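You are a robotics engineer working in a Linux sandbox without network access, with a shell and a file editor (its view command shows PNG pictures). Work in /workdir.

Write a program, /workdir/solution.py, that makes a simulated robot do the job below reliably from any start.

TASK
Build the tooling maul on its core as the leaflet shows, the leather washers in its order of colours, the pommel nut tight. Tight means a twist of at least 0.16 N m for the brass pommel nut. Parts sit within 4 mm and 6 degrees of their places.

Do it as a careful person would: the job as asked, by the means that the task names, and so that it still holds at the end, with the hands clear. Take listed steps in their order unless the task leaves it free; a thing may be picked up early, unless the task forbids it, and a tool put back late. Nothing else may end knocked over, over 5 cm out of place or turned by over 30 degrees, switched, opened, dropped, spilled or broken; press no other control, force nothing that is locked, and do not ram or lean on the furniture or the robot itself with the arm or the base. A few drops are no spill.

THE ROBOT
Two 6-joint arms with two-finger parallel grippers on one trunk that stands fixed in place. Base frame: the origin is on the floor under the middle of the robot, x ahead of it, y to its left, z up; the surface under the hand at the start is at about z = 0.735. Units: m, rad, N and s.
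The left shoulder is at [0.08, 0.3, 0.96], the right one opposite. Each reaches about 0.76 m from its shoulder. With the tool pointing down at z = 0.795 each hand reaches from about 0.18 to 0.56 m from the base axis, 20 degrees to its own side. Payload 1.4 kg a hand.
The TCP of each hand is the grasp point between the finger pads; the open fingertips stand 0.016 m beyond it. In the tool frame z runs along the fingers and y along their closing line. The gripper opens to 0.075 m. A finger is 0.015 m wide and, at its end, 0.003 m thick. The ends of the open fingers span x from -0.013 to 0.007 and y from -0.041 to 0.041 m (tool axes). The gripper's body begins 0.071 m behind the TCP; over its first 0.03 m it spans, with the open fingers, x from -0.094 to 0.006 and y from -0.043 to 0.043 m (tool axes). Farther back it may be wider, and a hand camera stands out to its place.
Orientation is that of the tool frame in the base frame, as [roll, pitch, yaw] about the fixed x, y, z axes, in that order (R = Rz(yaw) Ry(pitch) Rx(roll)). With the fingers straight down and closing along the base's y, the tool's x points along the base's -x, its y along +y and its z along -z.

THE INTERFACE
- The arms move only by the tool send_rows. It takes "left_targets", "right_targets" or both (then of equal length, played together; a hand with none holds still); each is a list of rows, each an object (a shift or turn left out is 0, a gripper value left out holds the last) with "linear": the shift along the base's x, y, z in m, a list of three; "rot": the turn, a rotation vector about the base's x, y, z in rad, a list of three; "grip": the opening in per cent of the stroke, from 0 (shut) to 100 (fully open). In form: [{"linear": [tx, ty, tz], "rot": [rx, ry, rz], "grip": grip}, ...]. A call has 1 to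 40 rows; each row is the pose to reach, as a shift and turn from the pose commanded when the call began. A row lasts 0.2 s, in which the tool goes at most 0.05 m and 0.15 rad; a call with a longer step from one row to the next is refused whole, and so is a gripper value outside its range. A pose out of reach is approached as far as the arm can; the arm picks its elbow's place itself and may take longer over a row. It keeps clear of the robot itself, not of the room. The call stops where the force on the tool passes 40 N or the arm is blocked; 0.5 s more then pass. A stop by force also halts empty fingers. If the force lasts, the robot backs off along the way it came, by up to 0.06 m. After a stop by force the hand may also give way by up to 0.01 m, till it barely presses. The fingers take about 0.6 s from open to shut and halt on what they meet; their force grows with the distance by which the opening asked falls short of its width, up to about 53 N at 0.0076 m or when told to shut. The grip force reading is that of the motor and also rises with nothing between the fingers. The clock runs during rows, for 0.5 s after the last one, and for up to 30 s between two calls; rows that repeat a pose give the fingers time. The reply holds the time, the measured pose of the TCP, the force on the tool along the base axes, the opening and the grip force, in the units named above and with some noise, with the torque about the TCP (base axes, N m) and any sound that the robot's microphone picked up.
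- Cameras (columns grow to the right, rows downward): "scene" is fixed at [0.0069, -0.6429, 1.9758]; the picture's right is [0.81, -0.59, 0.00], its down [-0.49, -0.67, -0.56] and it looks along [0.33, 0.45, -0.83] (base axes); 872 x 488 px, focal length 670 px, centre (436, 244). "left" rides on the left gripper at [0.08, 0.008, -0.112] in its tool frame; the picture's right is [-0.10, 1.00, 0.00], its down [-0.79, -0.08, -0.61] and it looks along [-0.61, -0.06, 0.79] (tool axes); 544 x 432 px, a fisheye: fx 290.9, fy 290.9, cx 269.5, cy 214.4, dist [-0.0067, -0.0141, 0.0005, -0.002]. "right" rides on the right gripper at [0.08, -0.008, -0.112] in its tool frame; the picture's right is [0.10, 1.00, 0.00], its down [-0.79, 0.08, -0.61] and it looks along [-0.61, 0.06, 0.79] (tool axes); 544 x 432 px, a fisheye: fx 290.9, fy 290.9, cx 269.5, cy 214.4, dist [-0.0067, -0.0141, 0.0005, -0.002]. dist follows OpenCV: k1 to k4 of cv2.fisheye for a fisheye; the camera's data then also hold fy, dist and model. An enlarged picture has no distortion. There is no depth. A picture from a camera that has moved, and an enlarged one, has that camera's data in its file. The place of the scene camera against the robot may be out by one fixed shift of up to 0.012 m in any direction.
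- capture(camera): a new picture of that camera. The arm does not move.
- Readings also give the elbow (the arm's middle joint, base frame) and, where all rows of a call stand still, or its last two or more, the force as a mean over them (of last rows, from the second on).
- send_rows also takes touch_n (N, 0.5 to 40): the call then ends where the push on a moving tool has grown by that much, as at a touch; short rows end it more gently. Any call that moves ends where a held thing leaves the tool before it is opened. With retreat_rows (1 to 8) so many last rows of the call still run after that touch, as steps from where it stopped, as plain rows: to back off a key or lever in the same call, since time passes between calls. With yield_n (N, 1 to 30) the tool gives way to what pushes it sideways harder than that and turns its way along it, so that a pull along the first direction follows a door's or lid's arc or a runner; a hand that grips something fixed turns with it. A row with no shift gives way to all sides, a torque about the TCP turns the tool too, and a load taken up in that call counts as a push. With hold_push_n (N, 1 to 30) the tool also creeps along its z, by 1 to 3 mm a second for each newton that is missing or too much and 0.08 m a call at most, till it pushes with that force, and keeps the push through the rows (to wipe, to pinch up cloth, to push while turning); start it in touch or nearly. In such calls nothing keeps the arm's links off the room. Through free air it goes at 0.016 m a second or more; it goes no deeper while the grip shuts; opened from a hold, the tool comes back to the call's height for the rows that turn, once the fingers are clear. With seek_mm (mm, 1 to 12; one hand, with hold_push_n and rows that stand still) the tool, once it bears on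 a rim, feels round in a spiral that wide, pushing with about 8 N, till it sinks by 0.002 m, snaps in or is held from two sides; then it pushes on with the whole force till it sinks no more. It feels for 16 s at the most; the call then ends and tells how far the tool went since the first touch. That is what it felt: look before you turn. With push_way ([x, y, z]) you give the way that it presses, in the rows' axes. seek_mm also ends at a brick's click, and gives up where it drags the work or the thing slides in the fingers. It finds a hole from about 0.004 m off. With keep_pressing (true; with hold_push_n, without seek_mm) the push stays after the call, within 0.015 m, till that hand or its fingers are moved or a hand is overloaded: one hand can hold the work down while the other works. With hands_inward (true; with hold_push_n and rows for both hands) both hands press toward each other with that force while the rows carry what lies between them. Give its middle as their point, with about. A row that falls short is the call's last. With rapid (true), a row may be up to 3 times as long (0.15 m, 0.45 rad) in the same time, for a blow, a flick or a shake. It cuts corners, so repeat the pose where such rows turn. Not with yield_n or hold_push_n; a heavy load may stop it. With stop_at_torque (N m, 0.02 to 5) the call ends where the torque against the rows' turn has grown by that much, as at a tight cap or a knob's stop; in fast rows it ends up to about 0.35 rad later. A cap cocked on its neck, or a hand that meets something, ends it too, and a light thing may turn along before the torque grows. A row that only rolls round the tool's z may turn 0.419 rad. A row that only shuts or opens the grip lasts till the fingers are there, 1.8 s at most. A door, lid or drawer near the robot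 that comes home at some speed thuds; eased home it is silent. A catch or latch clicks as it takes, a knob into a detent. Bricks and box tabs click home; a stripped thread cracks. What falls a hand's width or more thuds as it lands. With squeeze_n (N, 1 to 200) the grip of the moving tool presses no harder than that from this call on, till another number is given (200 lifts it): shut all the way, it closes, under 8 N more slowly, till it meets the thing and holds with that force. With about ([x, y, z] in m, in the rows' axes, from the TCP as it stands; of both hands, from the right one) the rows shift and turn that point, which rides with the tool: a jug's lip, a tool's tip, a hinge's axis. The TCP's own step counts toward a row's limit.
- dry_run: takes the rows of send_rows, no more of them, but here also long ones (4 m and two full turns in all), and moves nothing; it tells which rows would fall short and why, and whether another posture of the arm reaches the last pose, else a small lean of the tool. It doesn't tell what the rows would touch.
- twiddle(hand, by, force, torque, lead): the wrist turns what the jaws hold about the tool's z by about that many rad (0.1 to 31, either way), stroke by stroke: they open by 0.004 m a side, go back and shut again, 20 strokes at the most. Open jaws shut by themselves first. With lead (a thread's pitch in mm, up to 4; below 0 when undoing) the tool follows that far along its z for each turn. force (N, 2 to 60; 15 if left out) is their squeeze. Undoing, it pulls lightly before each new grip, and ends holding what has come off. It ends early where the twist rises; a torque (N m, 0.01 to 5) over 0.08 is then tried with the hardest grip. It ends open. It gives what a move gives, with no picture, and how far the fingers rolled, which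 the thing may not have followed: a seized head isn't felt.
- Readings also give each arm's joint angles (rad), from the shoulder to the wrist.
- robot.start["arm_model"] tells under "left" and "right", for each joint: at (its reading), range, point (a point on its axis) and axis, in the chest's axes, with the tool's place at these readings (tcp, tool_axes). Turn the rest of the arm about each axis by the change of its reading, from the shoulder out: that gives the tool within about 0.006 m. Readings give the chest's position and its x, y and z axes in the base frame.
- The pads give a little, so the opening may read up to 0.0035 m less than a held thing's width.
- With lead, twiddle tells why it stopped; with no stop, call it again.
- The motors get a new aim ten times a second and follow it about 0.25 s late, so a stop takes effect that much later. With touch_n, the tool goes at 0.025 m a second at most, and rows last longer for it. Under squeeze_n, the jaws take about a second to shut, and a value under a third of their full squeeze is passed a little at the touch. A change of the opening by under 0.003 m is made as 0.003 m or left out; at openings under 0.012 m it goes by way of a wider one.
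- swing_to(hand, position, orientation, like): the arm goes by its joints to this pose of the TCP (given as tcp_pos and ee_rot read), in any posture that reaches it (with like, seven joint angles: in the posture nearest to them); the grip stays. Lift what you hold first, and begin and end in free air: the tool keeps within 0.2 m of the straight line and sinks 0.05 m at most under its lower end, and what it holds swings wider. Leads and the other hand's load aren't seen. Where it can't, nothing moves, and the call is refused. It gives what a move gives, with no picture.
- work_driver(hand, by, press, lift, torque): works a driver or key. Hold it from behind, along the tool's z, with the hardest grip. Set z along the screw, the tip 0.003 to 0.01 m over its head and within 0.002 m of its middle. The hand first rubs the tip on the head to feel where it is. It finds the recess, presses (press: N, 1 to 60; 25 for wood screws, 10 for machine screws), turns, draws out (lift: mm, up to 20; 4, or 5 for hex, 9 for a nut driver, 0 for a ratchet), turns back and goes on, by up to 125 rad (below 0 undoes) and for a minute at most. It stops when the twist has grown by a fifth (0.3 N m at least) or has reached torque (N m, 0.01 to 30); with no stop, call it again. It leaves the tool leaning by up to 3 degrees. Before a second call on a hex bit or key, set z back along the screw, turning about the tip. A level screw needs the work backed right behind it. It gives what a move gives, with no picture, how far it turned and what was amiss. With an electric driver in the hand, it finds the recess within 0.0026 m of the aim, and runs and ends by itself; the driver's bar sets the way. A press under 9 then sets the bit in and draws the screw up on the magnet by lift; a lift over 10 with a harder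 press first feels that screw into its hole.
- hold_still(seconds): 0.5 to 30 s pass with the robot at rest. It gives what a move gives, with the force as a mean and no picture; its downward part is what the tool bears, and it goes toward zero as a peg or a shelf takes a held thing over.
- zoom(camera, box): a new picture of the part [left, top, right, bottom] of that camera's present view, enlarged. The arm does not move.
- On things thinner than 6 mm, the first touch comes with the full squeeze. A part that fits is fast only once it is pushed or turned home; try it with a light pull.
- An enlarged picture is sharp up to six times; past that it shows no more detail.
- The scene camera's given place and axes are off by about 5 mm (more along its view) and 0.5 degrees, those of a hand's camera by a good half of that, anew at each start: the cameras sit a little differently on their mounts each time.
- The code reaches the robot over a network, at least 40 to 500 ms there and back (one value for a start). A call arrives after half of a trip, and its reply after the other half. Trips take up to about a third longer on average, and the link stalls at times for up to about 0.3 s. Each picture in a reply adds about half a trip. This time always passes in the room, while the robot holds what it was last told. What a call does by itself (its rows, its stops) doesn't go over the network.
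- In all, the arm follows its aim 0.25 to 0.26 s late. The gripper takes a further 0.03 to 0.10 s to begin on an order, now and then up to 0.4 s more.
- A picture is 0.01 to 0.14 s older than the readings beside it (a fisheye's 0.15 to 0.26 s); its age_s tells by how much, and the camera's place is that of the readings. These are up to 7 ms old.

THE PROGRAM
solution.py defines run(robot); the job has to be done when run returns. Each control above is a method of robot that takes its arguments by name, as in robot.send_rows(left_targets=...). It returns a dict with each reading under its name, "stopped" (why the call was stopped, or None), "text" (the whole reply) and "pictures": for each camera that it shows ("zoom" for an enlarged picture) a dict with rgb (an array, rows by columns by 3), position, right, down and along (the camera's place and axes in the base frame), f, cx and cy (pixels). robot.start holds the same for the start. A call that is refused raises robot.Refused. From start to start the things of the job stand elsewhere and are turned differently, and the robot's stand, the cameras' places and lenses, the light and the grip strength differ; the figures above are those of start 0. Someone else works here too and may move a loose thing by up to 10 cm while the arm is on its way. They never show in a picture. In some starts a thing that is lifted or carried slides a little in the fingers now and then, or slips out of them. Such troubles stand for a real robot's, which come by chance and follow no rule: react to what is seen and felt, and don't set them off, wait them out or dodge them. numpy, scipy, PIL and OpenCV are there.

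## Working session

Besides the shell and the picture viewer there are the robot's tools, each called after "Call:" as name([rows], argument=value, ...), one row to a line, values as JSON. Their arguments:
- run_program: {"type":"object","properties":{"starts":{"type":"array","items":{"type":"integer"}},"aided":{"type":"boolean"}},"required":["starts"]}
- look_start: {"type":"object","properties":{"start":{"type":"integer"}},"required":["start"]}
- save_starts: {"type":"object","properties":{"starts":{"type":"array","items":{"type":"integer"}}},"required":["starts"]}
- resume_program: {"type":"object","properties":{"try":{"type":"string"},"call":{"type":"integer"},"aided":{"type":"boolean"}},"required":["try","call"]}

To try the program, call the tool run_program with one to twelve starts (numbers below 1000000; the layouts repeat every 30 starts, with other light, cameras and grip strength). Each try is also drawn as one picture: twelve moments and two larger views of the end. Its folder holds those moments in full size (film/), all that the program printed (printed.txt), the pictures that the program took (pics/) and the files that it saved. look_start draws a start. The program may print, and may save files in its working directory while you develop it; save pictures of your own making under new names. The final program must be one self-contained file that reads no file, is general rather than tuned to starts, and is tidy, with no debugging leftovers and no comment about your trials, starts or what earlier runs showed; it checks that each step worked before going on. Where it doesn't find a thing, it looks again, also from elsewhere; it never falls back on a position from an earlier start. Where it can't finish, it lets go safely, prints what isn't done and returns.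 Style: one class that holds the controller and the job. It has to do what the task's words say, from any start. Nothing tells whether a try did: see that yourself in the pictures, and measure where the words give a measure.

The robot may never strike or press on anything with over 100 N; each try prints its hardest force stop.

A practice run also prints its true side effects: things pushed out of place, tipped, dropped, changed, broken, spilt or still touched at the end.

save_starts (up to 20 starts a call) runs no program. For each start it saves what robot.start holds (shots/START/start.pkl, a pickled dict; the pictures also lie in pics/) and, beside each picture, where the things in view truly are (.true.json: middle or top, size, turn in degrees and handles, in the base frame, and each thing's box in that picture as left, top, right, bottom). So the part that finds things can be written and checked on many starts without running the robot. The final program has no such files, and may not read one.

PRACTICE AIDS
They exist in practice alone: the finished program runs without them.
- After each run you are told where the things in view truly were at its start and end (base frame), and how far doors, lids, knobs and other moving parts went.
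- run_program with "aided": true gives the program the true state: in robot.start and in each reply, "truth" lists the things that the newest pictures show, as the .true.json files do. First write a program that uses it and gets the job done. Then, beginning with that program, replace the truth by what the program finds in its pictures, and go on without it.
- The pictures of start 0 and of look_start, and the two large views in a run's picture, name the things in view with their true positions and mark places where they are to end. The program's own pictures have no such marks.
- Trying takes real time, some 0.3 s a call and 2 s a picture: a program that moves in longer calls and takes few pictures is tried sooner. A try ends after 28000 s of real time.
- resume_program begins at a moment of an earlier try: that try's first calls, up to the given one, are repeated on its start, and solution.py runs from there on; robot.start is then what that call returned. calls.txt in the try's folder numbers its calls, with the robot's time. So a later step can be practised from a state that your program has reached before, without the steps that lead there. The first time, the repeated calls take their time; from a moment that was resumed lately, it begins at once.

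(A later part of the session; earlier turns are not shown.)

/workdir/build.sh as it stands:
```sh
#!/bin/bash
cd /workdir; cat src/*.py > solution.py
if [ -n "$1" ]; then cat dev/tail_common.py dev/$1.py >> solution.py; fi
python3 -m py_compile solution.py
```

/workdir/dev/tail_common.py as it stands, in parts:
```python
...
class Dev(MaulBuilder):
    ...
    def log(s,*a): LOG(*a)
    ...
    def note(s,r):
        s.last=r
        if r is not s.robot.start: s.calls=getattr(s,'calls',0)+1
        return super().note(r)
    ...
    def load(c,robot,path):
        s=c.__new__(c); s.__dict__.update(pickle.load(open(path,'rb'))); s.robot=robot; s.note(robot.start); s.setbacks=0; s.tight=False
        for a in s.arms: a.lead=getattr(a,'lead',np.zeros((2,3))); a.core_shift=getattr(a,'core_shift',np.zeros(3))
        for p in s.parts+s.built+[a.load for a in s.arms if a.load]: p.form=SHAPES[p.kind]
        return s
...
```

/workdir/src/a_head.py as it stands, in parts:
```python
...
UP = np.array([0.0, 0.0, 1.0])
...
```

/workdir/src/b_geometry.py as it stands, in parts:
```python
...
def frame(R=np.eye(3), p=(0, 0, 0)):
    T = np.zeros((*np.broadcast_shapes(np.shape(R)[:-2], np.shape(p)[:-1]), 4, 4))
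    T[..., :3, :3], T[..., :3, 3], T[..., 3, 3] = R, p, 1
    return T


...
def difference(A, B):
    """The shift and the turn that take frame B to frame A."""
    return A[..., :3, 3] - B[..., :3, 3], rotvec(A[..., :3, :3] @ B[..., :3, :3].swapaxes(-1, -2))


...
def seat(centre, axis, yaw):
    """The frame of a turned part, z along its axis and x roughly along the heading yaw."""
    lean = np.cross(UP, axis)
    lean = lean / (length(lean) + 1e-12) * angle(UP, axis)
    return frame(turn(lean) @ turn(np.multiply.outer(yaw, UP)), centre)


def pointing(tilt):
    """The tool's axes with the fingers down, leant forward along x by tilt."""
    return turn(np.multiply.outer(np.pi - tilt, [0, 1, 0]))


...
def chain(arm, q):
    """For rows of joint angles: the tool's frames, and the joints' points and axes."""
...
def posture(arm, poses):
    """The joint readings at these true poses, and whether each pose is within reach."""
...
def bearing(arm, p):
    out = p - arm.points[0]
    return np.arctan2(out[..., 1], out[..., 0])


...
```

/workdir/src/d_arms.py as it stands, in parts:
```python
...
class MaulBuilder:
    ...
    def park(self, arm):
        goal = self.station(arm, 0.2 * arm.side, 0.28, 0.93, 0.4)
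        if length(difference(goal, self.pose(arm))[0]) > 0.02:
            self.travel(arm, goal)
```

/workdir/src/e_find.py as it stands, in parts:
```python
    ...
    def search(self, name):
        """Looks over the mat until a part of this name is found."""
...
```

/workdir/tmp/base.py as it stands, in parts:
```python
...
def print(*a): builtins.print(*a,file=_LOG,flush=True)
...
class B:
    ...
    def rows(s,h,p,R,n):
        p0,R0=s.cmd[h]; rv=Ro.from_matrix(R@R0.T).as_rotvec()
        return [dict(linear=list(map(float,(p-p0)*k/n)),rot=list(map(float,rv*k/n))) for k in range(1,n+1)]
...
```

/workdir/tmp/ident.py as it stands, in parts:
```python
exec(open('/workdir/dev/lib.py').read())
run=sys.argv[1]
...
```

```bash
cd /workdir/runs; grep -n "BUILT 2 \|TROUBLE" 029_start36/log.txt | head -5; awk '/BUILT 2 /{f=1} f{print; if(/TROUBLE/) exit}' 029_start36/log.txt | cut -c1-190
```

```text
259:BUILT 2 call 304 cpu 45
314:TROUBLE could not line the black up with the core
381:TROUBLE could not line the black up with the core
514:TROUBLE could not line the black up with the core
BUILT 2 call 304 cpu 45
PICK black [ 0.3629 -0.2275  0.7478] right [ 0. 45.] 0.0162 0.4966
  send 305 l [0.3355 0.3555 0.9305] err [ 1.1 -0.1  0.5] [ 0.2 -0.2  0.1] F [2.6 0.2 0.6] M [-0.02, -0.07, -0.03] w 0.0595 t 272.0 
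  send 306 r [ 0.4328 -0.0832  0.9327] err [ 0.5 -0.3 -0.7] [ 0.  -0.   0.1] F [ 3.4  2.4 -0.3] M [-0.01, 0.0, -0.02] w 0.0467 t 273.8 
  send 307 r [ 0.3549 -0.2307  0.8265] err [-0.8 -1.3 -0.3] [-0.3  0.4 -0.2] F [ 3.1  2.1 -1.7] M [-0.05, 0.05, -0.01] w 0.0467 t 276.3 
fit 24 black OK [ 0.362  -0.2283  0.7497] 0.58 z1.9 t0.3 [0.05 0.11] True
  send 311 r [ 0.3549 -0.2311  0.7755] err [ 0.1 -0.9 -0.2] [-0.3  0.1 -0.3] F [0.  0.7 2.9] M [-0.06, 0.04, -0.02] w 0.0467 t 280.7 
again 25 black [ 0.3612 -0.2288  0.75  ] d [-0.7 -0.5  0.3] 0.1 tilt 0.3 0.73
  send 313 r [ 0.3533 -0.2319  0.7634] err [-0.8 -1.3 -0.6] [-0.3  0.1 -0.3] F [-0.4 -0.2  2.6] M [-0.05, 0.05, 0.0] w 0.0467 t 282.7 
again 26 black [ 0.3611 -0.2291  0.7507] d [-0.2 -0.3  0.7] 0.0 tilt 0.3 0.76
hold error [-0.806  -0.8679 -1.3731] [-0.2518  0.1629 -0.0004]
  send 315 r [ 0.3544 -0.2307  0.7639] err [ 0.3 -0.1 -0.1] [-0.2  0.1  0. ] F [ 0.5 -0.4  0.4] M [-0.02, -0.02, 0.01] w 0.0304 t 285.1 
  send 316 r [ 0.3539 -0.2313  0.8036] err [-0.5 -0.5 -0.2] [-0.   0.2 -0.1] F [-0.7 -0.8  2.4] M [-0.02, 0.02, 0.01] w 0.0304 t 288.2 
again 27 black [ 0.3612 -0.2294  0.7905] d [-0.4 -1.  -0.4] 0.5 tilt 0.3 0.78
hold error [-0.2284 -0.1446 -0.9678] [0.2865 0.1054 0.0003]
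  send 318 r [ 0.4925 -0.0483  1.0348] err [-1.1 -1.2  1.4] [-0.2  0.  -0.1] F [-0.7 -0.7  1.4] M [-0.04, 0.03, -0.03] w 0.0304 t 292.5 
again 28 black [ 0.499  -0.0444  1.0217] d [-0.1  0.  -0.1] 0.0 tilt 0.2 0.73
  send 320 l [0.3654 0.0614 1.0015] err [-0.6  0.1  0.2] [-0.1  0.3 -0.1] F [-1.6  0.   0.3] M [0.06, 0.02, 0.05] w 0.0595 t 296.6 
  send 321 r [ 0.4917 -0.0496  1.015 ] err [-0.3 -1.4 -2.2] [-0.4  0.4 -0.2] F [4.2 2.2 2.4] M [-0.02, 0.02, -0.04] w 0.0304 t 299.1 
  send 322 r [ 0.4918 -0.0488  1.0188] err [-0.7 -1.8 -0.5] [-0.3  0.3 -0.1] F [1.5 0.8 1.7] M [-0.02, 0.04, -0.03] w 0.0304 t 301.5 
  send 323 r [ 0.492  -0.0475  1.0179] err [-0.7 -1.1 -0.1] [-0.3  0.1 -0.1] F [1.1 0.7 1.5] M [-0.03, 0.04, -0.03] w 0.0304 t 304.0 
core 0.94 0.36
views 29 black [ 0.2  0.1 -0.1] 0.0 0.66
views 30 black [11.2 -3.7 -9.6] 3.6 0.27
again 31 black [ 0.4985 -0.0437  1.0046] d [ 0.  -0.1 -0.1] 0.1 tilt 0.3 0.71
  send 327 r [ 0.492  -0.0479  1.0176] err [-0.7 -1.4 -0.5] [-0.2  0.4 -0.1] F [1.9 0.5 1.6] M [-0.04, 0.03, 0.0] w 0.0304 t 307.5 
core 0.42 0.39
views 32 black [ 0.4  0.3 -0.1] 0.2 0.66
views 33 black [-2.5 11.1 -7.8] 1.2 0.29
again 34 black [ 0.4985 -0.044   1.0042] d [ 0.1  0.  -0.1] 0.1 tilt 0.4 0.71
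  send 331 r [ 0.4915 -0.0476  1.0178] err [-1.  -1.1 -0.2] [-0.3  0.2 -0.1] F [2.3 1.2 2.5] M [-0.04, 0.01, 0.0] w 0.0304 t 311.1 
core 0.91 0.37
views 35 black [ 0.3  0.2 -0.1] 0.0 0.64
views 36 black [ 2.7  9.8 -8. ] 1.7 0.29
again 37 black [ 0.498  -0.0437  1.0044] d [-0. -0. -0.] 0.1 tilt 0.4 0.73
  send 335 r [ 0.4914 -0.0477  1.0173] err [-1.1 -1.2 -0.8] [-0.3  0.3 -0.1] F [2.  1.9 1.1] M [-0.01, 0.05, 0.01] w 0.0304 t 314.6 
core 0.69 0.38
views 38 black [0.2 0.1 0.2] 0.1 0.65
views 39 black [-3.5  5.5 -8.5] 0.5 0.28
again 40 black [ 0.4978 -0.044   1.0042] d [-0.1 -0.1  0.2] 0.1 tilt 0.4 0.72
  send 339 r [ 0.4919 -0.0477  1.0177] err [-0.8 -1.4 -0.3] [-0.2  0.3 -0.1] F [1.1 1.  1. ] M [-0.04, 0.05, -0.01] w 0.0304 t 318.1 
core 0.35 0.38
views 41 black [ 0.4  0.2 -0.1] 0.1 0.64
views 42 black [ 1.8 10.5 -8. ] 1.5 0.28
again 43 black [ 0.4985 -0.044   1.0044] d [ 0.2 -0.  -0.1] 0.0 tilt 0.3 0.71
  send 343 r [ 0.4917 -0.0474  1.0175] err [-0.8 -1.1 -0.5] [-0.3  0.2 -0.1] F [2.2 1.4 1. ] M [0.0, 0.02, -0.02] w 0.0304 t 321.6 
core 0.61 0.37
views 44 black [0.2 0.2 0.1] 0.1 0.66
views 45 black [ 1.1 10.7 -7.9] 1.4 0.29
again 46 black [ 0.4983 -0.0437  1.0043] d [-0.   0.1  0. ] 0.0 tilt 0.3 0.72
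  send 347 r [ 0.4914 -0.0476  1.0168] err [-1.1 -1.1 -1.2] [-0.3  0.3  0. ] F [3.3 1.7 1.4] M [-0.02, 0.05, 0.0] w 0.0304 t 325.1 
core 0.55 0.4
views 47 black [ 0.2  0.1 -0.1] 0.1 0.64
views 48 black [ 2.4  0.7 -9.3] 3.8 0.28
again 49 black [ 0.498  -0.0438  1.0035] d [-0.  -0.  -0.1] 0.0 tilt 0.4 0.71
TROUBLE could not line the black up with the core
```

```bash
cd /workdir/runs; python3 -c "
import cv2
im=cv2.imread('029_start36/ids0.jpg'); print(im.shape); cv2.imwrite('/workdir/tmp/v.jpg',im[384:960])"; ls 029_start36/pics | wc -l; ls 029_start36/pics | sed -n '440,470p'
```

```text
(1152, 1920, 3)
712
257_zoom.png
258_zoom.json
258_zoom.png
259_zoom.json
259_zoom.png
264_zoom.json
264_zoom.png
265_right.json
265_right.png
267_zoom.json
267_zoom.png
271_zoom.json
271_zoom.png
274_zoom.json
274_zoom.png
278_zoom.json
278_zoom.png
281_zoom.json
281_zoom.png
287_zoom.json
287_zoom.png
288_zoom.json
288_zoom.png
291_zoom.json
291_zoom.png
292_zoom.json
292_zoom.png
296_zoom.json
296_zoom.png
297_zoom.json
297_zoom.png
```

View /workdir/tmp/v.jpg

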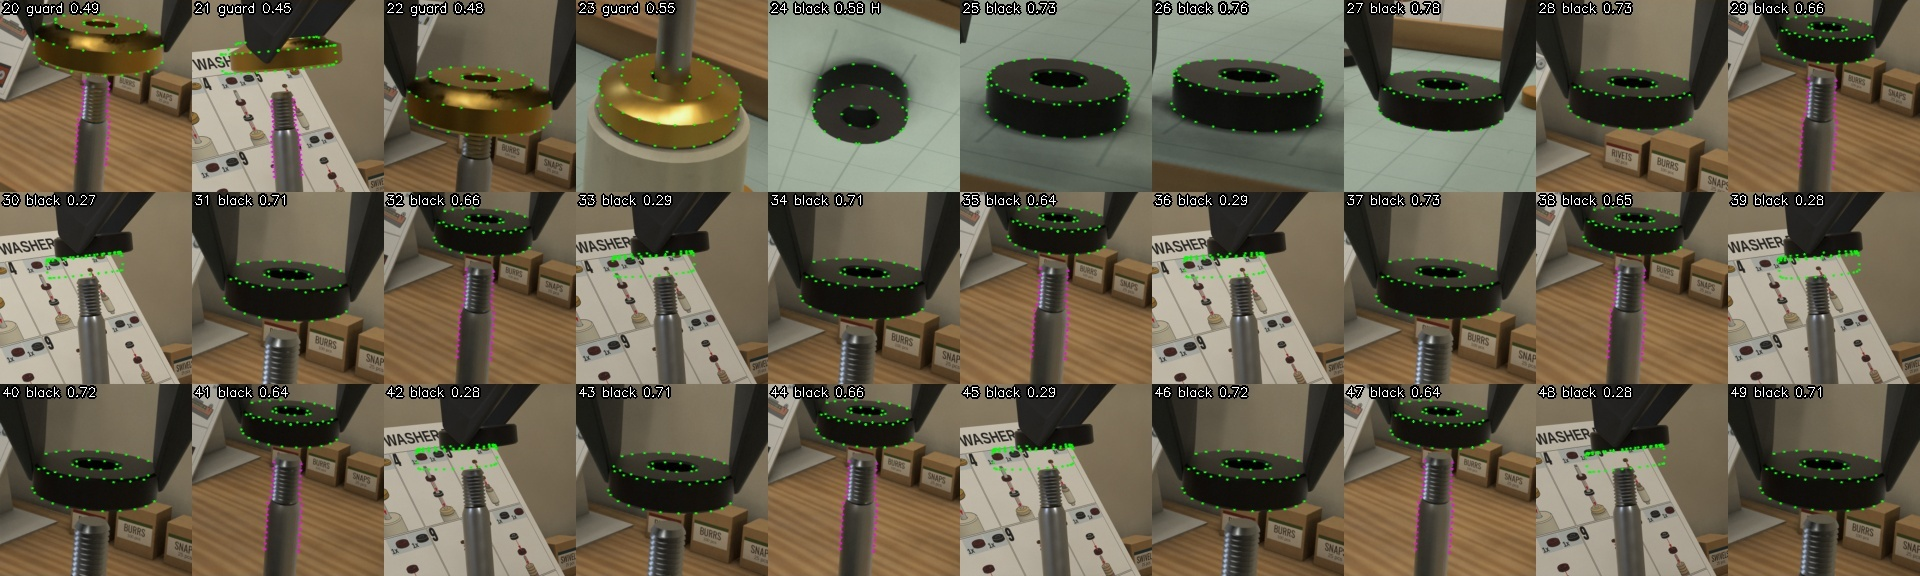

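```bash
cd /workdir/runs; cat > /workdir/tmp/lu.py <<'E'
import re,sys,numpy as np
for s in (30,31,33,34,36,37):
    arm=None; rows=[]; nb=0
    for l in open(f'/workdir/runs/029_start{s}/log.txt'):
        if l.startswith('PICK'): arm='left' if ' left ' in l else 'right'; name=l.split()[1]; tilt=re.findall(r'[-\d.]+',l.split(arm)[1])[1]
        if l.startswith('line up'):
            v=np.array(re.findall(r'-?\d+\.\d*(?:e[-+]\d+)?',l),float); rows.append((arm,name,tilt,v))
        if l.startswith('depth'): rows.append((arm,name,tilt,l.split()[1]))
    print('==',s)
    for a in ('left','right'):
        out=[]
        for i,r in enumerate(rows):
            if r[0]==a and isinstance(r[3],str):
                v=rows[i-1][3]
                if not isinstance(v,str): out.append(f'{r[1][:3]}{r[2]}({v[3]:.1f},{v[4]:.1f},{v[5]:.1f})d{float(r[3]):.0f}')
        print(a,' '.join(out))
E
python3 /workdir/tmp/lu.py
```

```text
== 30
left hea60.(0.8,-1.6,0.0)d11 bla45.(2.7,-1.3,4.9)d7 tan45.(1.7,-0.8,3.8)d10 tan45.(0.8,-0.1,3.7)d11 tan45.(1.9,-0.7,3.6)d8 bur45.(1.3,-1.3,3.7)d7 bla45.(2.2,-0.9,3.6)d10 tan45.(1.6,-1.1,3.4)d9 tan45.(-0.5,0.0,3.6)d10 tan45.(2.7,-0.4,4.0)d10
right gua45.(-0.7,-1.1,0.0)d1 gua45.(3.1,-0.5,0.0)d8 bur45.(2.9,0.5,2.9)d10 bla45.(1.8,-0.4,1.9)d10 bur45.(2.7,-0.6,2.6)d9 tan45.(1.8,-0.4,2.5)d10
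== 31
left hea60.(1.7,-1.5,0.0)d9 tan45.(1.7,-2.6,3.8)d9 tan45.(-1.2,-0.1,2.5)d4 tan45.(-0.1,-0.6,2.5)d9 tan45.(-1.0,-0.9,2.5)d7 bla45.(2.0,-2.0,2.5)d8 tan45.(1.7,-2.3,2.1)d7
right gua45.(2.6,2.4,0.0)d12 bla45.(3.5,1.5,4.9)d9 bur45.(7.6,6.6,5.0)d4 bur45.(3.0,1.5,5.0)d8 bur45.(2.9,2.4,5.9)d10 tan45.(3.3,2.3,4.8)d11 bla45.(3.3,1.6,4.5)d11 bur45.(8.3,5.0,4.4)d2 bur45.(7.6,6.3,4.4)d3
== 33
left 
right hea60.(0.6,1.5,0.0)d9
== 34
left hea60.(3.5,0.0,0.0)d9 bla45.(4.3,0.7,5.1)d11 tan45.(4.2,0.5,3.6)d10 tan45.(4.3,0.4,4.0)d10 tan45.(3.5,-0.9,3.8)d10 tan45.(3.8,-0.3,3.9)d7 bla45.(3.9,-0.6,3.2)d10
right gua40.(-2.5,-2.1,0.0)d2 gua40.(-3.1,-2.3,0.0)d2 gua40.(-3.8,-3.3,0.0)d2 gua45.(-1.1,-0.7,0.0)d8 bur45.(-1.1,-1.4,2.0)d4 bur45.(-1.3,-2.0,2.0)d4 bur45.(-1.9,-0.6,2.0)d7 bur45.(-2.5,-1.0,2.3)d4 bur45.(1.1,1.3,2.3)d9 bla45.(1.2,0.9,1.6)d10 tan45.(-1.5,-1.0,2.2)d10
== 36
left 
right hea60.(0.9,1.2,0.0)d9 gua45.(-1.6,-1.1,4.3)d5 bla45.(-2.6,-2.4,2.8)d4 bla45.(-2.4,-2.9,2.8)d4
== 37
left hea65.(2.0,-0.8,0.0)d11 bur45.(2.9,-0.4,4.9)d10 tan45.(3.0,-0.4,3.5)d9
right gua30.(2.6,2.1,0.0)d11 bla45.(-1.0,-1.1,0.5)d4 bla45.(-1.8,0.0,0.5)d4 bla45.(-1.1,-0.0,0.5)d4 bla45.(-0.6,0.5,0.5)d4 bla45.(-2.3,-2.5,0.5)d4 bla45.(-3.0,-1.8,0.5)d4 bla45.(-2.4,-2.8,0.5)d4 bla45.(-2.2,-1.5,0.5)d4 bla45.(-2.0,-1.0,0.5)d4 bla45.(-3.3,-2.8,0.5)d4 bla45.(-3.0,-1.9,0.5)d4 bla45.(-1.4,0.2,0.5)d9
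```

```bash
cd /workdir/runs; awk '/BUILT 2 /{f=1} f{print; if(/TROUBLE/) exit}' 029_start37/log.txt | cut -c1-190 | tail -60; echo; grep -B8 -m1 "in the way" 029_start37/log.txt | cut -c1-190; for s in 34 36; do tail -22 029_start$s/log.txt | grep -E "send|PUT" | tail -5 | cut -c1-190; done
```

```text
  send 464 r [ 0.4972 -0.0447  1.0134] err [-1.1  0.  -1.4] [-0.2  0.5 -0.3] F [3.8 1.3 1.4] M [0.01, 0.04, 0.01] w 0.0326 t 475.4 
  send 465 r [ 0.4977 -0.0445  1.0171] err [-0.9 -0.   0.5] [-0.1  0.3 -0.2] F [1.2 1.2 1.4] M [0.02, 0.1, 0.01] w 0.0326 t 478.0 
  send 466 r [ 0.4969 -0.0437  1.0141] err [-1.5  0.7 -0.9] [-0.1  0.4 -0.1] F [2.1 1.  2.4] M [-0.02, 0.05, 0.01] w 0.0326 t 480.6 
  send 467 r [ 0.4979 -0.0453  1.015 ] err [-1.1 -0.3 -1.1] [-0.1  0.4 -0.3] F [2.  2.1 1.3] M [-0.02, 0.02, -0.02] w 0.0326 t 483.1 
core -1.31 0.36
views 35 black [ 0.   0.2 -0.2] 0.1 0.79
core 1.44 0.28
views 36 black [-0.6  4.4  1.4] 1.0 0.42
lean [0.8941 0.4218] [0.3808 0.1546]
line up [3.2118 3.0836 0.    ] [-0.3023 -1.7494  0.4618] [1.1453 0.2273 0.9802]
  send 470 r [ 0.4942 -0.0485  1.015 ] err [-1.3 -0.1 -1.6] [-0.4  0.6 -0.1] F [3.2 2.  0.7] M [0.0, 0.04, -0.01] w 0.0326 t 486.6 
  send 471 r [ 0.4945 -0.048   1.0151] err [-1.   0.4 -1.5] [-0.5  0.5 -0.1] F [3.1 2.2 1.2] M [-0.04, 0.05, -0.03] w 0.0326 t 489.2 
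core -0.38 0.33
views 37 black [0.3 0.  0. ] 0.6 0.8
core 1.33 0.27
views 38 black [-0.6  4.1  1.4] 0.9 0.44
lean [-0.4788 -0.1978] [-0.0238  0.0805]
line up [ 1.0855 -0.0913  0.    ] [-0.9744 -1.0949  0.4618] [1.1453 0.2273 0.9802]
  send 474 r [ 0.4976 -0.0452  1.0052] err [2.8 2.3 4.9] [ 0.4 -1.  -0.1] F [0.4 0.9 2.3] M [-0.03, 0.04, 0.01] w 0.0326 t 492.9 
again 39 black [ 0.5041 -0.0424  0.9917] d [-0.4 -0.4  0.1] 0.2 tilt 1.9 0.79
depth 4.0164 True
  send 476 r [ 0.4992 -0.0445  1.0301] err [ 0.4  0.5 -1.1] [-0.1  0.1  0. ] F [-0.8 -1.2 -2. ] M [0.01, -0.03, 0.02] w 0.0326 t 495.7 
  send 477 r [ 0.4959 -0.0461  1.036 ] err [0.2 0.4 0.8] [-0.1 -0.2  0. ] F [-3.6 -2.1 -1.9] M [0.02, -0.05, -0.03] w 0.0326 t 496.9 
again 40 black [ 0.5025 -0.043   1.0221] d [-0.2 -0.1 -0.1] 0.2 tilt 1.0 0.83
  send 479 l [0.3662 0.061  1.001 ] err [-0.8  0.1 -0.2] [-0.1  0.3 -0.1] F [-0.6 -0.1  0. ] M [0.01, 0.06, -0.01] w 0.0748 t 498.5 
  send 480 r [ 0.4942 -0.0484  1.0152] err [-0.7 -0.8 -1.5] [-0.4  0.4 -0.2] F [2.7 2.1 1.6] M [0.0, 0.05, -0.03] w 0.0326 t 501.1 
  send 481 r [ 0.4933 -0.0473  1.0155] err [-1.2 -0.3 -1.6] [-0.4  0.4  0. ] F [3.  1.3 1.6] M [-0.07, 0.02, 0.03] w 0.0326 t 503.7 
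core 1.02 0.38
views 41 black [-0.1  0.3 -0. ] 0.1 0.8
core 1.12 0.23
views 42 black [0.2 2.8 1.5] 1.5 0.38
lean [0.5143 0.3875] [-0.0857  0.0318]
line up [ 0.2896 -0.3928  0.    ] [-1.8291  0.0331  0.4618] [0.7838 0.8262 1.3811]
  send 484 r [ 0.4967 -0.0446  1.0051] err [3.  1.5 4.2] [ 0.3 -0.9  0.1] F [1.3 1.  2.7] M [-0.02, 0.04, 0.02] w 0.0326 t 507.3 
again 43 black [ 0.5032 -0.0414  0.9918] d [-0.2 -0.4  0.4] 0.6 tilt 2.2 0.82
depth 3.9008 True
  send 486 r [ 0.4976 -0.0429  1.0308] err [ 0.2  0.8 -0.7] [-0.1  0.1  0. ] F [ 0.6 -0.1  0.1] M [0.04, -0.01, -0.01] w 0.0326 t 510.2 
  send 487 r [ 0.4952 -0.0457  1.0371] err [-0.3  0.5  1.5] [ 0.1 -0.5 -0. ] F [-3.7 -1.3 -1.2] M [0.01, -0.04, 0.05] w 0.0326 t 511.4 
again 44 black [ 0.5018 -0.0422  1.0235] d [-0.   0.1  0.2] 0.6 tilt 1.7 0.84
  send 489 l [0.3663 0.0609 1.0011] err [-0.7  0.1 -0.1] [-0.1  0.3 -0.1] F [-0.6  0.5  0.9] M [0.01, 0.01, -0.01] w 0.0748 t 513.0 
  send 490 r [ 0.4924 -0.0465  1.0171] err [-1.3 -0.3  0.2] [-0.3  0.3  0.1] F [0.1 0.  1. ] M [-0.05, 0.02, 0.03] w 0.0326 t 515.6 
  send 491 r [ 0.4928 -0.0469  1.0159] err [-1.4 -0.2  0.4] [-0.3  0.3  0.1] F [-0.2  0.5  1.2] M [-0.05, 0.03, 0.01] w 0.0326 t 518.1 
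core 0.11 0.34
views 45 black [ 0.  -0.3  0. ] 0.0 0.79
views 46 black [-2.7  4.8  0.1] 8.1 0.28
again 47 black [ 0.499  -0.0439  1.002 ] d [-0.1 -0.4 -0.1] 0.0 tilt 0.3 0.84
  send 495 r [ 0.4927 -0.0461  1.0151] err [-1.7  0.2 -0.4] [-0.3  0.4  0.1] F [0.9 0.5 0.7] M [-0.01, 0.08, 0.02] w 0.0326 t 522.1 
core 0.58 0.34
views 48 black [ 0.3 -0.1  0.3] 0.1 0.77
core 1.23 0.27
views 49 black [0.7 2.  1.6] 1.7 0.4
lean [0.4425 0.3279] [-0.157  -0.0656]
line up [-0.8265  0.4771  0.    ] [-1.12   -0.0242  0.4618] [ 1.2821  0.3764 -0.08  ]
  send 498 r [ 0.4983 -0.043   1.0047] err [3.5 3.1 5.9] [ 0.7 -1.5  0.1] F [2.2 1.4 4.9] M [-0.03, 0.07, 0.0] w 0.0326 t 525.8 
again 50 black [ 0.505  -0.0398  0.9913] d [-0.4 -0.  -0.2] 0.7 tilt 3.0 0.83
depth 4.3228 True
  send 500 r [ 0.4999 -0.043   1.0283] err [ 0.4 -0.3 -1.3] [-0.2 -0.  -0.2] F [2.1 1.8 0.5] M [-0.02, 0.0, -0.01] w 0.0326 t 528.6 
  send 501 r [ 0.4959 -0.0459  1.0349] err [0.1 0.3 1.3] [ 0.1 -0.5 -0. ] F [-1.3 -1.1 -0.4] M [0.01, -0.04, -0.07] w 0.0326 t 529.8 
again 51 black [ 0.5027 -0.0429  1.0215] d [-0.1 -0.1 -0.1] 0.4 tilt 1.5 0.82
TROUBLE the black did not go on the core

BUILT 3 call 743 cpu 85
PICK burgundy [ 0.3269 -0.2578  0.7478] right [-10.  45.] 0.0138 0.5135
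  send 744 l [0.336  0.3553 0.9303] err [ 1.4 -0.3  0.3] [ 0.2 -0.3  0.1] F [2.4 0.5 1. ] M [0.02, 0.0, 0.02] w 0.0748 t 935.0 
  send 745 r [ 0.4351 -0.0801  0.9295] err [1.1 1.4 0.5] [-0. -0. -0.] F [ 2.   1.  -0.6] M [0.04, 0.0, -0.04] w 0.0473 t 936.0 
  send 746 r [ 0.3236 -0.2533  0.83  ] err [4.1 4.6 3.1] [-0.3  0.2  1.2] F [ 3.2  2.  -1.6] M [0.0, -0.01, -0.05] w 0.0473 t 938.7 
fit 143 burgundy OK [ 0.3267 -0.2591  0.7488] 0.77 z1.1 t0.1 [0.74 0.15] True
  send 750 r [ 0.3234 -0.2543  0.7778] err [4.  4.7 3.1] [-0.1  0.2  1. ] F [0.3 1.3 3.7] M [0.02, 0.03, -0.03] w 0.0473 t 943.6 
  send 751 r [ 0.323  -0.2554  0.7797] err [7.2 7.9 7.9] [ 0.  -0.1  0.8] F [ 2.3  2.6 -3. ] M [-0.01, -0.01, -0.07] w 0.0473 t 944.5 
TROUBLE something is in the way of the right hand
```

```bash
cd /workdir/runs; awk '/BUILT 3 /{exit} {print}' 029_start37/log.txt | tail -16 | cut -c1-190;  echo; for s in 34 36; do grep -E "send|PUT|TROUBLE" 029_start$s/log.txt | tail -12 | cut -c1-190; echo; done
```

```text
line up [3.5381 1.6676 0.    ] [-2.1121 -0.5199  0.4618] [ 0.6079 -0.1361 -0.9151]
  send 735 r [ 0.4921 -0.048   1.0155] err [-0.2  0.2  0.3] [-0.2  0.2  0.1] F [1.7 0.  1.2] M [-0.04, 0.03, 0.01] w 0.0323 t 917.1 
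core 0.91 0.39
views 139 black [-0.2 -0.1 -0. ] 1.1 0.78
core 1.26 0.22
views 140 black [2.4 0.6 1.1] 1.6 0.41
lean [ 0.032 -0.115] [-0.2483 -0.2722]
line up [-0.4819 -0.6733  0.    ] [-1.3904  0.1834  0.4618] [ 0.6079 -0.1361 -0.9151]
  send 738 r [ 0.4938 -0.0471  1.0013] err [0.5 0.2 2.2] [-0.  -0.1  0.1] F [0.5 0.2 2.2] M [-0.02, 0.0, 0.01] w 0.0323 t 920.8 
again 141 black [ 0.5013 -0.0433  0.9871] d [ 0.2 -0.1 -0. ] 1.5 tilt 2.2 0.81
depth 8.5824 True
lowest -0.1047
  send 740 r [ 0.494  -0.0465  0.9077] err [0.8 0.8 3.4] [ 0.  -0.3  0.1] F [-0.2  0.6  2.4] M [-0.06, 0.04, -0.01] w 0.0323 t 926.1 
  send 741 r [ 0.4945 -0.0462  0.909 ] err [0.4 0.3 1.3] [ 0.1 -0.2 -0. ] F [-2.9 -2.4  0.2] M [0.02, -0.04, -0.01] w 0.0473 t 927.6 
  send 742 r [ 0.4353 -0.0801  0.9296] err [1.3 1.4 0.6] [-0. -0. -0.] F [ 3.3  1.2 -0.5] M [-0.01, -0.04, -0.02] w 0.0473 t 929.4 
again 142 black [ 0.5014 -0.0423  0.851 ] d [1.7 1.2 0.7] 0.3 tilt 0.3 0.53

  send 1484 r [ 0.4865 -0.0024  1.0174] err [-0.1 -1.  -3.4] [-0.5  0.4 -0.2] F [4.1 2.9 1.4] M [-0.05, 0.02, -0.01] w 0.0302 t 2139.1 
  send 1488 r [ 0.4863 -0.0013  1.021 ] err [-1.  -0.5  0.2] [-0.2  0.1 -0.2] F [-0.1  0.4  2. ] M [-0.03, 0.05, -0.03] w 0.0302 t 2142.8 
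  send 1489 r [ 0.4872 -0.0012  1.017 ] err [-0.5 -0.1 -0. ] [-0.1  0.  -0.2] F [0.2 0.2 0.9] M [-0.03, 0.06, 0.0] w 0.0302 t 2145.3 
  send 1492 r [0.4913 0.0007 1.0119] err [-0.1 -0.8 -1.3] [-0.3 -0.  -0.3] F [-0.8 -0.6  1.6] M [-0.02, 0.06, 0.0] w 0.0302 t 2150.6 
  send 1493 r [0.4898 0.0012 1.0128] err [-0.9 -0.6 -1.4] [-0.3 -0.  -0.1] F [ 0.6 -0.3  1.7] M [-0.08, 0.06, 0.03] w 0.0302 t 2153.1 
  send 1497 r [ 0.4875 -0.0008  1.0135] err [-0.1 -0.4 -0.3] [-0.3 -0.1 -0.2] F [ 0.  -0.5  2.6] M [-0.06, 0.02, 0.01] w 0.0302 t 2157.3 
  send 1500 r [0.4925 0.0037 1.0177] err [-0.7 -1.  -0.7] [-0.2  0.1 -0. ] F [1.5 1.  0.5] M [-0.04, 0.01, -0.01] w 0.0302 t 2162.8 
TROUBLE could not line the burgundy up with the core
  send 1503 l [0.3557 0.1045 1.0005] err [-0.1  1.2  0.2] [-0.   0.   0.1] F [-0.6  0.  -0.3] M [-0.04, -0.03, 0.03] w 0.0573 t 2165.2 
PUT DOWN [0.4166 0.087  0.7477]
  send 1504 r [0.426  0.0761 0.8918] err [15.2 -6.4 64.6] [-0.3  0.1 -1.7] F [0.8 0.6 1.3] M [-0.02, 0.05, -0.02] w 0.0302 t 2167.6 
  send 1505 r [0.425  0.0768 0.837 ] err [14.3 -5.8 62.9] [-0.5  0.2 -1.7] F [-1.6 -2.3  1.5] M [-0.06, 0.1, -0.04] w 0.0302 t 2170.7 

  send 479 r [ 0.4912 -0.0505  1.0162] err [-0.7 -1.2 -1.5] [-0.2  0.5  0. ] F [1.1 1.2 1.5] M [0.01, 0.03, -0.01] w 0.0323 t 516.4 
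  send 480 r [ 0.4909 -0.0498  1.0174] err [-1.  -0.9 -1.3] [-0.2  0.4  0.1] F [2.  0.9 1.8] M [0.0, 0.05, -0.01] w 0.0323 t 518.9 
  send 484 r [ 0.491  -0.0497  1.0178] err [-0.9 -1.1 -0.9] [-0.1  0.3  0. ] F [1.3 1.1 1. ] M [-0.02, 0.05, -0.03] w 0.0323 t 522.4 
  send 488 r [ 0.4911 -0.0497  1.018 ] err [-0.7 -1.  -0.8] [-0.2  0.3  0. ] F [1.2 1.6 2. ] M [0.0, 0.05, -0.02] w 0.0323 t 525.8 
  send 492 r [ 0.4913 -0.0499  1.0175] err [-0.7 -1.  -0.8] [-0.2  0.3  0. ] F [2.1 0.6 1.2] M [-0.02, 0.03, -0.05] w 0.0323 t 529.4 
  send 496 r [ 0.4907 -0.0494  1.0178] err [-0.9 -0.8 -1. ] [-0.2  0.3  0. ] F [2.4 0.9 1.3] M [-0.01, 0.08, 0.02] w 0.0323 t 532.8 
  send 500 r [ 0.4907 -0.0494  1.0171] err [-1.2 -0.9 -1.8] [-0.2  0.4  0.2] F [-0.3  0.7 -0.2] M [-0.06, 0.07, -0.01] w 0.0323 t 536.4 
TROUBLE could not line the black up with the core
  send 503 l [0.3649 0.0612 1.0005] err [-0.1 -0.  -0. ] [0. 0. 0.] F [-0.2  0.4 -0.2] M [0.0, -0.01, -0.02] w 0.0746 t 538.5 
PUT DOWN [0.4171 0.0384 0.7478]
  send 504 r [0.4102 0.0316 0.8317] err [-0.8 -2.1  5. ] [-0.4  0.6 -0.5] F [0.2 0.2 1.8] M [-0.01, 0.06, 0.05] w 0.0323 t 543.4 
  send 505 r [0.4101 0.0316 0.8316] err [-1.2 -2.2 58.1] [-0.4  0.6 -0.3] F [-0.2 -0.7  2.7] M [-0.01, 0.06, 0.0] w 0.0323 t 544.3 
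```

```bash
cd /workdir/runs; head -c 600 029_start36/calls.txt; echo; grep -E "^ *(504|505)[ :.]" 029_start36/calls.txt | cut -c1-900; grep -E "^ *(1504)[ :.]" 029_start34/calls.txt | cut -c1-900;  grep -E "^ *(746|750)[ :.]" 029_start37/calls.txt | cut -c1-900; python3 - <<'E'
import pickle,numpy as np
np.set_printoptions(precision=3,suppress=True,linewidth=200)
for s,cs in ((36,(500,504,505)),(34,(1500,1504,1505)),(37,(745,746,750,751))):
    for r in pickle.load(open(f'029_start{s}/recs.pkl','rb')):
        if r['call'] in cs: print(s,r['call'],r['q'],r['read'][:3,3],r['cmd'][:3,3])
st=pickle.load(open('/workdir/shots/0/start.pkl','rb')); print(np.array(st['arm_model']['right']['range']))
E
```

```text
1 1.8 s send_rows
2 2.0 s zoom
3 4.0 s send_rows
4 4.2 s zoom
5 6.2 s send_rows
6 6.3 s zoom
7 8.6 s send_rows
8 8.7 s zoom
9 10.6 s send_rows
10 10.8 s capture
11 11.1 s zoom
12 11.6 s zoom
13 12.0 s zoom
14 12.4 s zoom
15 12.9 s zoom
16 13.3 s zoom
17 13.8 s zoom
18 14.3 s zoom
19 14.8 s zoom
20 15.2 s zoom
21 15.7 s zoom
22 16.2 s zoom
23 16.7 s zoom
24 17.2 s zoom
25 17.8 s zoom
26 18.2 s zoom
27 18.6 s zoom
28 20.5 s send_rows
29 20.6 s capture
30 21.0 s zoom
31 21.4 s zoom
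32 21.8 s zoom
33 22.3 s zoom
34 22.7 s zoom
35 23.2 s zoom
36 23.6 s zoom
37 24.0 s zoom
38 24.5 s zoom
39 24.9 s z
504 543.4 s send_rows
505 544.3 s send_rows
1504 2167.6 s send_rows
746 938.7 s send_rows
750 943.6 s send_rows
36 500 [ 0.534  0.361  1.414  0.593  1.587 -0.127] [ 0.496 -0.051  1.014] [ 0.497 -0.05   1.016]
36 504 [ 0.763  0.515  2.047 -0.284  1.587 -0.12 ] [0.419 0.032 0.828] [0.42  0.034 0.823]
36 505 [ 0.763  0.515  2.047 -0.284  1.587 -0.12 ] [0.419 0.032 0.828] [0.42  0.034 0.77 ]
34 1500 [ 0.627  0.37   1.426  0.435  1.588 -0.003] [0.491 0.009 1.028] [0.492 0.01  1.028]
34 1504 [ 0.817  0.469  1.808 -0.056  1.592 -0.002] [0.424 0.084 0.901] [0.409 0.09  0.837]
34 1505 [ 0.82   0.581  1.881 -0.239  1.593  0.   ] [0.424 0.085 0.847] [0.409 0.09  0.784]
37 745 [0.531 0.101 2.101 0.066 1.543 0.012] [ 0.432 -0.075  0.938] [ 0.431 -0.076  0.937]
37 746 [ 0.264 -0.274  2.885 -0.279  1.733  0.185] [ 0.323 -0.249  0.837] [ 0.319 -0.253  0.833]
37 750 [ 0.258  0.136  2.967 -0.771  1.733  0.185] [ 0.324 -0.25   0.782] [ 0.32  -0.254  0.779]
37 751 [ 0.253  0.12   2.974 -0.766  1.731  0.183] [ 0.324 -0.251  0.784] [ 0.317 -0.259  0.776]
[[-2.583  3.019]
 [-1.536  2.059]
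 [ 0.     0.   ]
 [ 0.035  3.054]
 [-1.536  1.536]
 [ 0.035  3.107]
 [-2.059  2.059]]
```

```bash
cd /workdir; cat > dev/t_short.py <<'E'
def run(robot):
    b=Dev.load(robot,'/workdir/runs/029_start36/state2.pkl')
    R=b.arms[1]
    def go(d,n):
        r=robot.send_rows(right_targets=[{"linear":list(np.array(d)*(i+1)/n)} for i in range(n)]); b.note(r)
        print(d,r['stopped'],r['right_tcp_pos'],'|',' '.join(l for l in r['text'].split('\n') if not l.startswith(('left_','right_','chest','time_s')))[:700])
    print(robot.start['text'][:900]); print(list(robot.start))
    go([0,0,-.05],4); go([0,0,0.0],1); go([0,0,.02],2)
    print(robot.dry_run(right_targets=[{"linear":[0,0,-.07]}]))
E
./build.sh t_short; ls runs/029_start36/
```

```text
calls.txt
end.pkl
film
film.png
ids0.jpg
ids1.jpg
ids2.jpg
log.txt
pics
printed.txt
recs.pkl
solution.py
state0.pkl
state1.pkl
state2.pkl
survey0.jpg
survey1.jpg
```

Call:
resume_program(try="029_start36", call=504)

```text
start 36: the program ran to its end; ended at 546 s after 4 calls; force stops 0; side effects: maul ply15 is still touched; picture: runs/030_start36/film.png
truly, at the start (base frame, m): cream maul head middle [0.476, 0.082, 0.777], turned -59.0 degrees; brass guard middle [0.624, -0.181, 0.75], turned 149.0 degrees; black leather washer middle [0.351, -0.134, 0.748], turned -22.0 degrees; burgundy leather washer middle [0.573, -0.381, 0.748], turned 137.0 degrees; tan leather washer middle [0.489, 0.32, 0.748], turned 23.0 degrees; tan leather washer middle [0.548, -0.242, 0.748], turned 158.0 degrees; tan leather washer middle [0.478, -0.123, 0.748], turned -13.0 degrees; burgundy leather washer middle [0.34, -0.289, 0.748], turned -103.0 degrees; black leather washer middle [0.582, -0.086, 0.748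], turned 132.0 degrees; tan leather washer middle [0.578, -0.028, 0.748], turned 66.0 degrees; tan leather washer middle [0.48, 0.225, 0.748], turned 163.0 degrees; black leather washer middle [0.363, -0.228, 0.748], turned -142.0 degrees; burgundy leather washer middle [0.637, -0.303, 0.748], turned 179.0 degrees; tan leather washer middle [0.647, 0.232, 0.748], turned 178.0 degrees; tan leather washer middle [0.518, -0.319, 0.748], turned 60.0 degrees; tan leather washer middle [0.353, 0.168, 0.748], turned -48.0 degrees
truly, at the end (base frame, m): cream maul head middle [0.5, -0.043, 0.801], turned -72.0 degrees; brass guard middle [0.499, -0.043, 0.84], turned 168.0 degrees; black leather washer middle [0.478, -0.201, 0.748], turned -39.0 degrees; burgundy leather washer middle [0.573, -0.381, 0.748], turned 137.0 degrees; tan leather washer middle [0.489, 0.32, 0.748], turned 23.0 degrees; tan leather washer middle [0.548, -0.242, 0.748], turned 158.0 degrees; tan leather washer middle [0.478, -0.123, 0.748], turned -13.0 degrees; burgundy leather washer middle [0.34, -0.289, 0.748], turned -103.0 degrees; black leather washer middle [0.582, -0.086, 0.748], turned 132.0 degrees; tan leather washer middle [0.578, -0.028, 0.748], turned 66.0 degrees; tan leather washer middle [0.48, 0.225, 0.748], turned 163.0 degrees; black leather washer middle [0.557, -0.161, 0.748], turned -141.0 degrees; burgundy leather washer middle [0.637, -0.303, 0.748], turned 179.0 degrees; tan leather washer middle [0.647, 0.232, 0.748], turned 178.0 degrees; tan leather washer middle [0.518, -0.319, 0.748], turned 60.0 degrees; tan leather washer middle [0.353, 0.168, 0.748], turned -48.0 degrees
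time_s: 543.4
left_tcp_pos: [0.3672, 0.0603, 0.9997]
left_ee_rot: [3.056, 0.836, 2.351]
left_contact_force: [0.2, -0.6, 0.2]
left_wrist_torque: [0.02, 0.01, -0.04]
left_grip_width: 0.0746
left_gripper_force: 0.1
left_joint angles: [0.67, -0.115, 0.0, 2.042, 0.375, 1.567, -0.08]
left_elbow: [0.0522, 0.3058, 1.222]
right_tcp_pos: [0.4186, 0.032, 0.8281]
right_ee_rot: [-2.986, 0.853, -2.196]
right_contact_force: [-0.2, 0.3, 2.6]
right_wrist_torque: [-0.05, 0.07, 0.02]
right_grip_width: 0.0323
right_gripper_force: 16.8
right_joint angles: [0.763, 0.515, 0.0, 2.047, -0.284, 1.587, -0.12]
right_elbow: [0.1679, -0.196, 1.1898]
right hand out of reach, approached as far as the arm can: row 20 (row 20: the arm would meet the other arm; short by 0.005 m and 0.017 rad)
right joints allow a turn about the tool's z of: [2.269, 0.0]
chest position: [0.0, 0.0, 0.96]
chest axes: [[1.0, 0.0, 0.0], [0.0, 
['stopped', 'text', 'time_s', 'left_tcp_pos', 'left_ee_rot', 'left_contact_force', 'left_wrist_torque', 'left_grip_width', 'left_gripper_force', 'left_joint angles', 'left_elbow', 'right_tcp_pos', 'right_ee_rot', 'right_contact_force', 'right_wrist_torque', 'right_grip_width', 'right_gripper_force', 'right_joint angles', 'right_elbow', 'right hand out of reach, approached as far as the arm can', "right joints allow a turn about the tool's z of", 'chest position', 'chest axes', 'pictures', 'arm_model']
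[0, 0, -0.05] None [0.4185, 0.032, 0.828] | right hand out of reach, approached as far as the arm can: row 1 (row 1: the arm would meet the other arm; short by 0.013 m and 0.0 rad) right joints allow a turn about the tool's z of: [2.269, 0.0]
[0, 0, 0.0] None [0.4184, 0.032, 0.8279] | right joints allow a turn about the tool's z of: [2.269, 0.0]
[0, 0, 0.02] None [0.4187, 0.0317, 0.8458] | right joints allow a turn about the tool's z of: [2.269, 0.0]
{'stopped': None, 'text': 'right hand would fall short: row 1 (row 1: the arm would meet the other arm; short by 0.05 m and 0.0 rad; no clear posture reaches the last pose from here; it does with the tool turned by [-0.07, 0.227, 0.122] rad about the base axes)', 'right hand would fall short': 'row 1 (row 1: the arm would meet the other arm; short by 0.05 m and 0.0 rad; no clear posture reaches the last pose from here; it does with the tool turned by [-0.07, 0.227, 0.122] rad about the base axes)', 'pictures': {}}
```

```bash
cd /workdir
cat > dev/t_probe.py <<'E'
import re
def run(robot):
    b=Dev(robot); rng=np.random.default_rng(0); out=[]
    for a in b.arms: b.park(a)
    for arm in b.arms[::-1]:
        n=0
        while n<(700 if arm.side<0 else 150):
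            p=[rng.uniform(.25,.55),arm.side*rng.uniform(-.25,.45),rng.choice([.76,.83,rng.uniform(.76,1.1)])]
            goal=seat(p,UP,bearing(arm,np.array(p))+rng.uniform(-1.5,1.5)*rng.uniform(0,1))@frame(pointing(rng.uniform(0,1.2)))
            q,ok=posture(arm,goal[None])
            if not ok[0]: continue
            n+=1
            Q=np.linspace(arm.q,q[0],31)[1:]; P=chain(arm,Q)[0]
            try: r=robot.dry_run(**{arm.name+'_targets':[{"linear":s.tolist(),"rot":w.tolist()} for s,w in zip(*difference(P,arm.command))]})
            except robot.Refused as e: r=dict(text='REFUSED '+str(e))
            out.append((arm.name,Q,r['text']))
    pickle.dump((b.arms,out),open('probe.pkl','wb'))
E
./build.sh t_probe
```

```text
(no output)
```

Call:
run_program(starts=[0])

```text
start 0: the program ran to its end; ended at 96 s after 852 calls; force stops 0; side effects: none; picture: runs/031_start0/film.png
truly, at the start (base frame, m): cream maul head middle [0.519, 0.17, 0.777], turned -71.0 degrees; brass guard middle [0.375, -0.313, 0.75], turned -64.0 degrees; black leather washer middle [0.547, 0.086, 0.748], turned 32.0 degrees; burgundy leather washer middle [0.481, -0.13, 0.748], turned 169.0 degrees; tan leather washer middle [0.553, 0.243, 0.748], turned -18.0 degrees; tan leather washer middle [0.314, -0.053, 0.744], turned -110.0 degrees; tan leather washer middle [0.626, 0.203, 0.748], turned 105.0 degrees; burgundy leather washer middle [0.532, -0.375, 0.748], turned 100.0 degrees; black leather washer middle [0.387, 0.121, 0.748], turned -137.0 degrees; tan leather washer middle [0.464, 0.304, 0.748], turned 76.0 degrees; tan leather washer middle [0.35, 0.23, 0.748], turned 76.0 degrees; black leather washer middle [0.626, -0.23, 0.748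], turned -97.0 degrees; burgundy leather washer middle [0.374, -0.23, 0.748], turned 110.0 degrees; tan leather washer middle [0.611, 0.302, 0.748], turned -100.0 degrees; tan leather washer middle [0.583, -0.018, 0.748], turned -171.0 degrees; tan leather washer middle [0.32, 0.109, 0.746], turned 159.0 degrees
truly, at the end (base frame, m): cream maul head middle [0.519, 0.17, 0.777], turned -71.0 degrees; brass guard middle [0.375, -0.313, 0.75], turned -64.0 degrees; black leather washer middle [0.547, 0.086, 0.748], turned 32.0 degrees; burgundy leather washer middle [0.481, -0.13, 0.748], turned 169.0 degrees; tan leather washer middle [0.553, 0.243, 0.748], turned -18.0 degrees; tan leather washer middle [0.314, -0.053, 0.744], turned -110.0 degrees; tan leather washer middle [0.626, 0.203, 0.748], turned 105.0 degrees; burgundy leather washer middle [0.532, -0.375, 0.748], turned 100.0 degrees; black leather washer middle [0.387, 0.121, 0.748], turned -137.0 degrees; tan leather washer middle [0.464, 0.304, 0.748], turned 76.0 degrees; tan leather washer middle [0.35, 0.23, 0.748], turned 76.0 degrees; black leather washer middle [0.626, -0.23, 0.748], turned -97.0 degrees; burgundy leather washer middle [0.374, -0.23, 0.748], turned 110.0 degrees; tan leather washer middle [0.611, 0.302, 0.748], turned -100.0 degrees; tan leather washer middle [0.583, -0.018, 0.748], turned -171.0 degrees; tan leather washer middle [0.32, 0.109, 0.746], turned 159.0 degrees
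```

```bash
cd /workdir; cat > tmp/pr.py <<'E'
exec(open('/workdir/dev/lib.py').read())
import re,collections
arms,out=pickle.load(open('/workdir/runs/031_start0/probe.pkl','rb'))
C=collections.Counter(); F=collections.defaultdict(list); OK=[]
for name,Q,t in out:
    arm=arms[name=='right']
    m=re.search(r'\(row (\d+): ([^;)]*)',t)
    if not m: C[re.sub(r'[-\d.]+','#',t)[:80]]+=1; OK+=[(arm,q) for q in Q]; continue
    k=int(m.group(1)); C[m.group(2)]+=1; F[m.group(2)].append((arm,Q[k-1],t)); OK+=[(arm,q) for q in Q[:k-1]]
print(C)
print(arms[1].points,arms[1].axes,arms[1].limits)
for why,l in F.items():
    print(why); print(l[0][2][:300])
    for arm,q,t in l[:14]:
        T,P,A=chain(arm,q[None]); print(arm.name[0],q.round(2),'tcp',T[0,:3,3].round(2),'wrist',P[0,3].round(3),P[0,4].round(3))
pickle.dump((arms,F,OK),open('tmp/pr.pkl','wb'))
E
python3 tmp/pr.py
```

```text
Counter({'every row is in reach': 825, "the arm would meet the robot's body": 25})
[[ 0.0601 -0.3     0.919 ]
 [ 0.0801 -0.3     0.9599]
 [ 0.2    -0.2998  1.1951]
 [ 0.4423 -0.2996  1.1251]
 [ 0.4823 -0.2995  1.0514]
 [ 0.4431 -0.2997  1.0158]] [[ 0.      0.      1.    ]
 [-0.0011  1.      0.    ]
 [-0.0011  1.      0.    ]
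 [-0.0011  1.      0.    ]
 [-1.     -0.0011 -0.0075]
 [ 0.0075 -0.004  -1.    ]] [[-2.5831  3.0194]
 [-1.5359  2.0595]
 [ 0.0349  3.0543]
 [-1.5359  1.5359]
 [ 0.0349  3.1067]
 [-2.0595  2.0595]]
the arm would meet the robot's body
right hand would fall short: row 22, 23, 24, 25, 26, 27, 28, 29, 30 (row 22: the arm would meet the robot's body; short by 0.01 m and 0.017 rad; no clear posture reaches the last pose from here; it does with the tool turned by [-0.122, 0.506, 0.0] rad about the base axes)
r [ 0.08 -0.02  2.74 -0.06  1.55 -0.03] tcp [ 0.3  -0.28  0.79] wrist [ 0.229 -0.286  1.024] [ 0.298 -0.281  0.977]
r [0.83 0.41 2.2  0.25 1.79 0.64] tcp [ 0.29 -0.06  0.78] wrist [ 0.263 -0.076  1.021] [ 0.302 -0.033  0.961]
r [ 0.09 -0.42  2.91 -0.1   1.6   0.03] tcp [ 0.3  -0.28  0.84] wrist [ 0.169 -0.29   1.043] [ 0.248 -0.282  1.016]
r [ 1.22  0.7   2.41 -0.99  2.07  0.27] tcp [0.27 0.08 0.76] wrist [ 0.149 -0.059  0.918] [0.178 0.02  0.912]
r [-0.12  0.08  2.67  0.1   1.45 -0.39] tcp [ 0.28 -0.32  0.78] wrist [ 0.249 -0.323  1.02 ] [ 0.307 -0.33   0.96 ]
r [ 0.07  0.16  2.63  0.12  1.57 -0.01] tcp [ 0.28 -0.29  0.77] wrist [ 0.263 -0.286  1.012] [ 0.319 -0.282  0.95 ]
r [-0.67  0.22  2.73 -0.43  1.14 -0.42] tcp [ 0.32 -0.44  0.78] wrist [ 0.204 -0.415  0.988] [ 0.262 -0.462  0.951]
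r [ 0.4   0.2   2.75 -0.34  1.59  0.04] tcp [ 0.3  -0.2   0.76] wrist [ 0.224 -0.231  0.99 ] [ 0.29  -0.203  0.946]
r [-0.24  0.14  2.85 -0.49  1.6   0.04] tcp [ 0.31 -0.37  0.77] wrist [ 0.209 -0.337  0.988] [ 0.282 -0.355  0.953]
r [-0.46  0.15  2.59  0.02  1.57 -0.  ] tcp [ 0.29 -0.41  0.78] wrist [ 0.248 -0.393  1.017] [ 0.305 -0.422  0.963]
r [1.22 0.58 1.81 0.1  1.87 0.37] tcp [0.26 0.14 0.83] wrist [0.191 0.052 1.044] [0.217 0.124 1.009]
r [0.96 0.23 2.31 0.02 2.02 0.57] tcp [ 0.31 -0.03  0.83] wrist [ 0.214 -0.081  1.049] [ 0.256 -0.021  1.009]
r [ 1.07  0.37  2.23 -0.12  2.19  0.63] tcp [0.32 0.02 0.83] wrist [ 0.199 -0.043  1.027] [0.236 0.024 0.993]
r [ 1.05  0.23  2.5  -0.45  1.86  0.24] tcp [0.28 0.02 0.83] wrist [ 0.177 -0.097  1.017] [ 0.218 -0.026  0.998]
```

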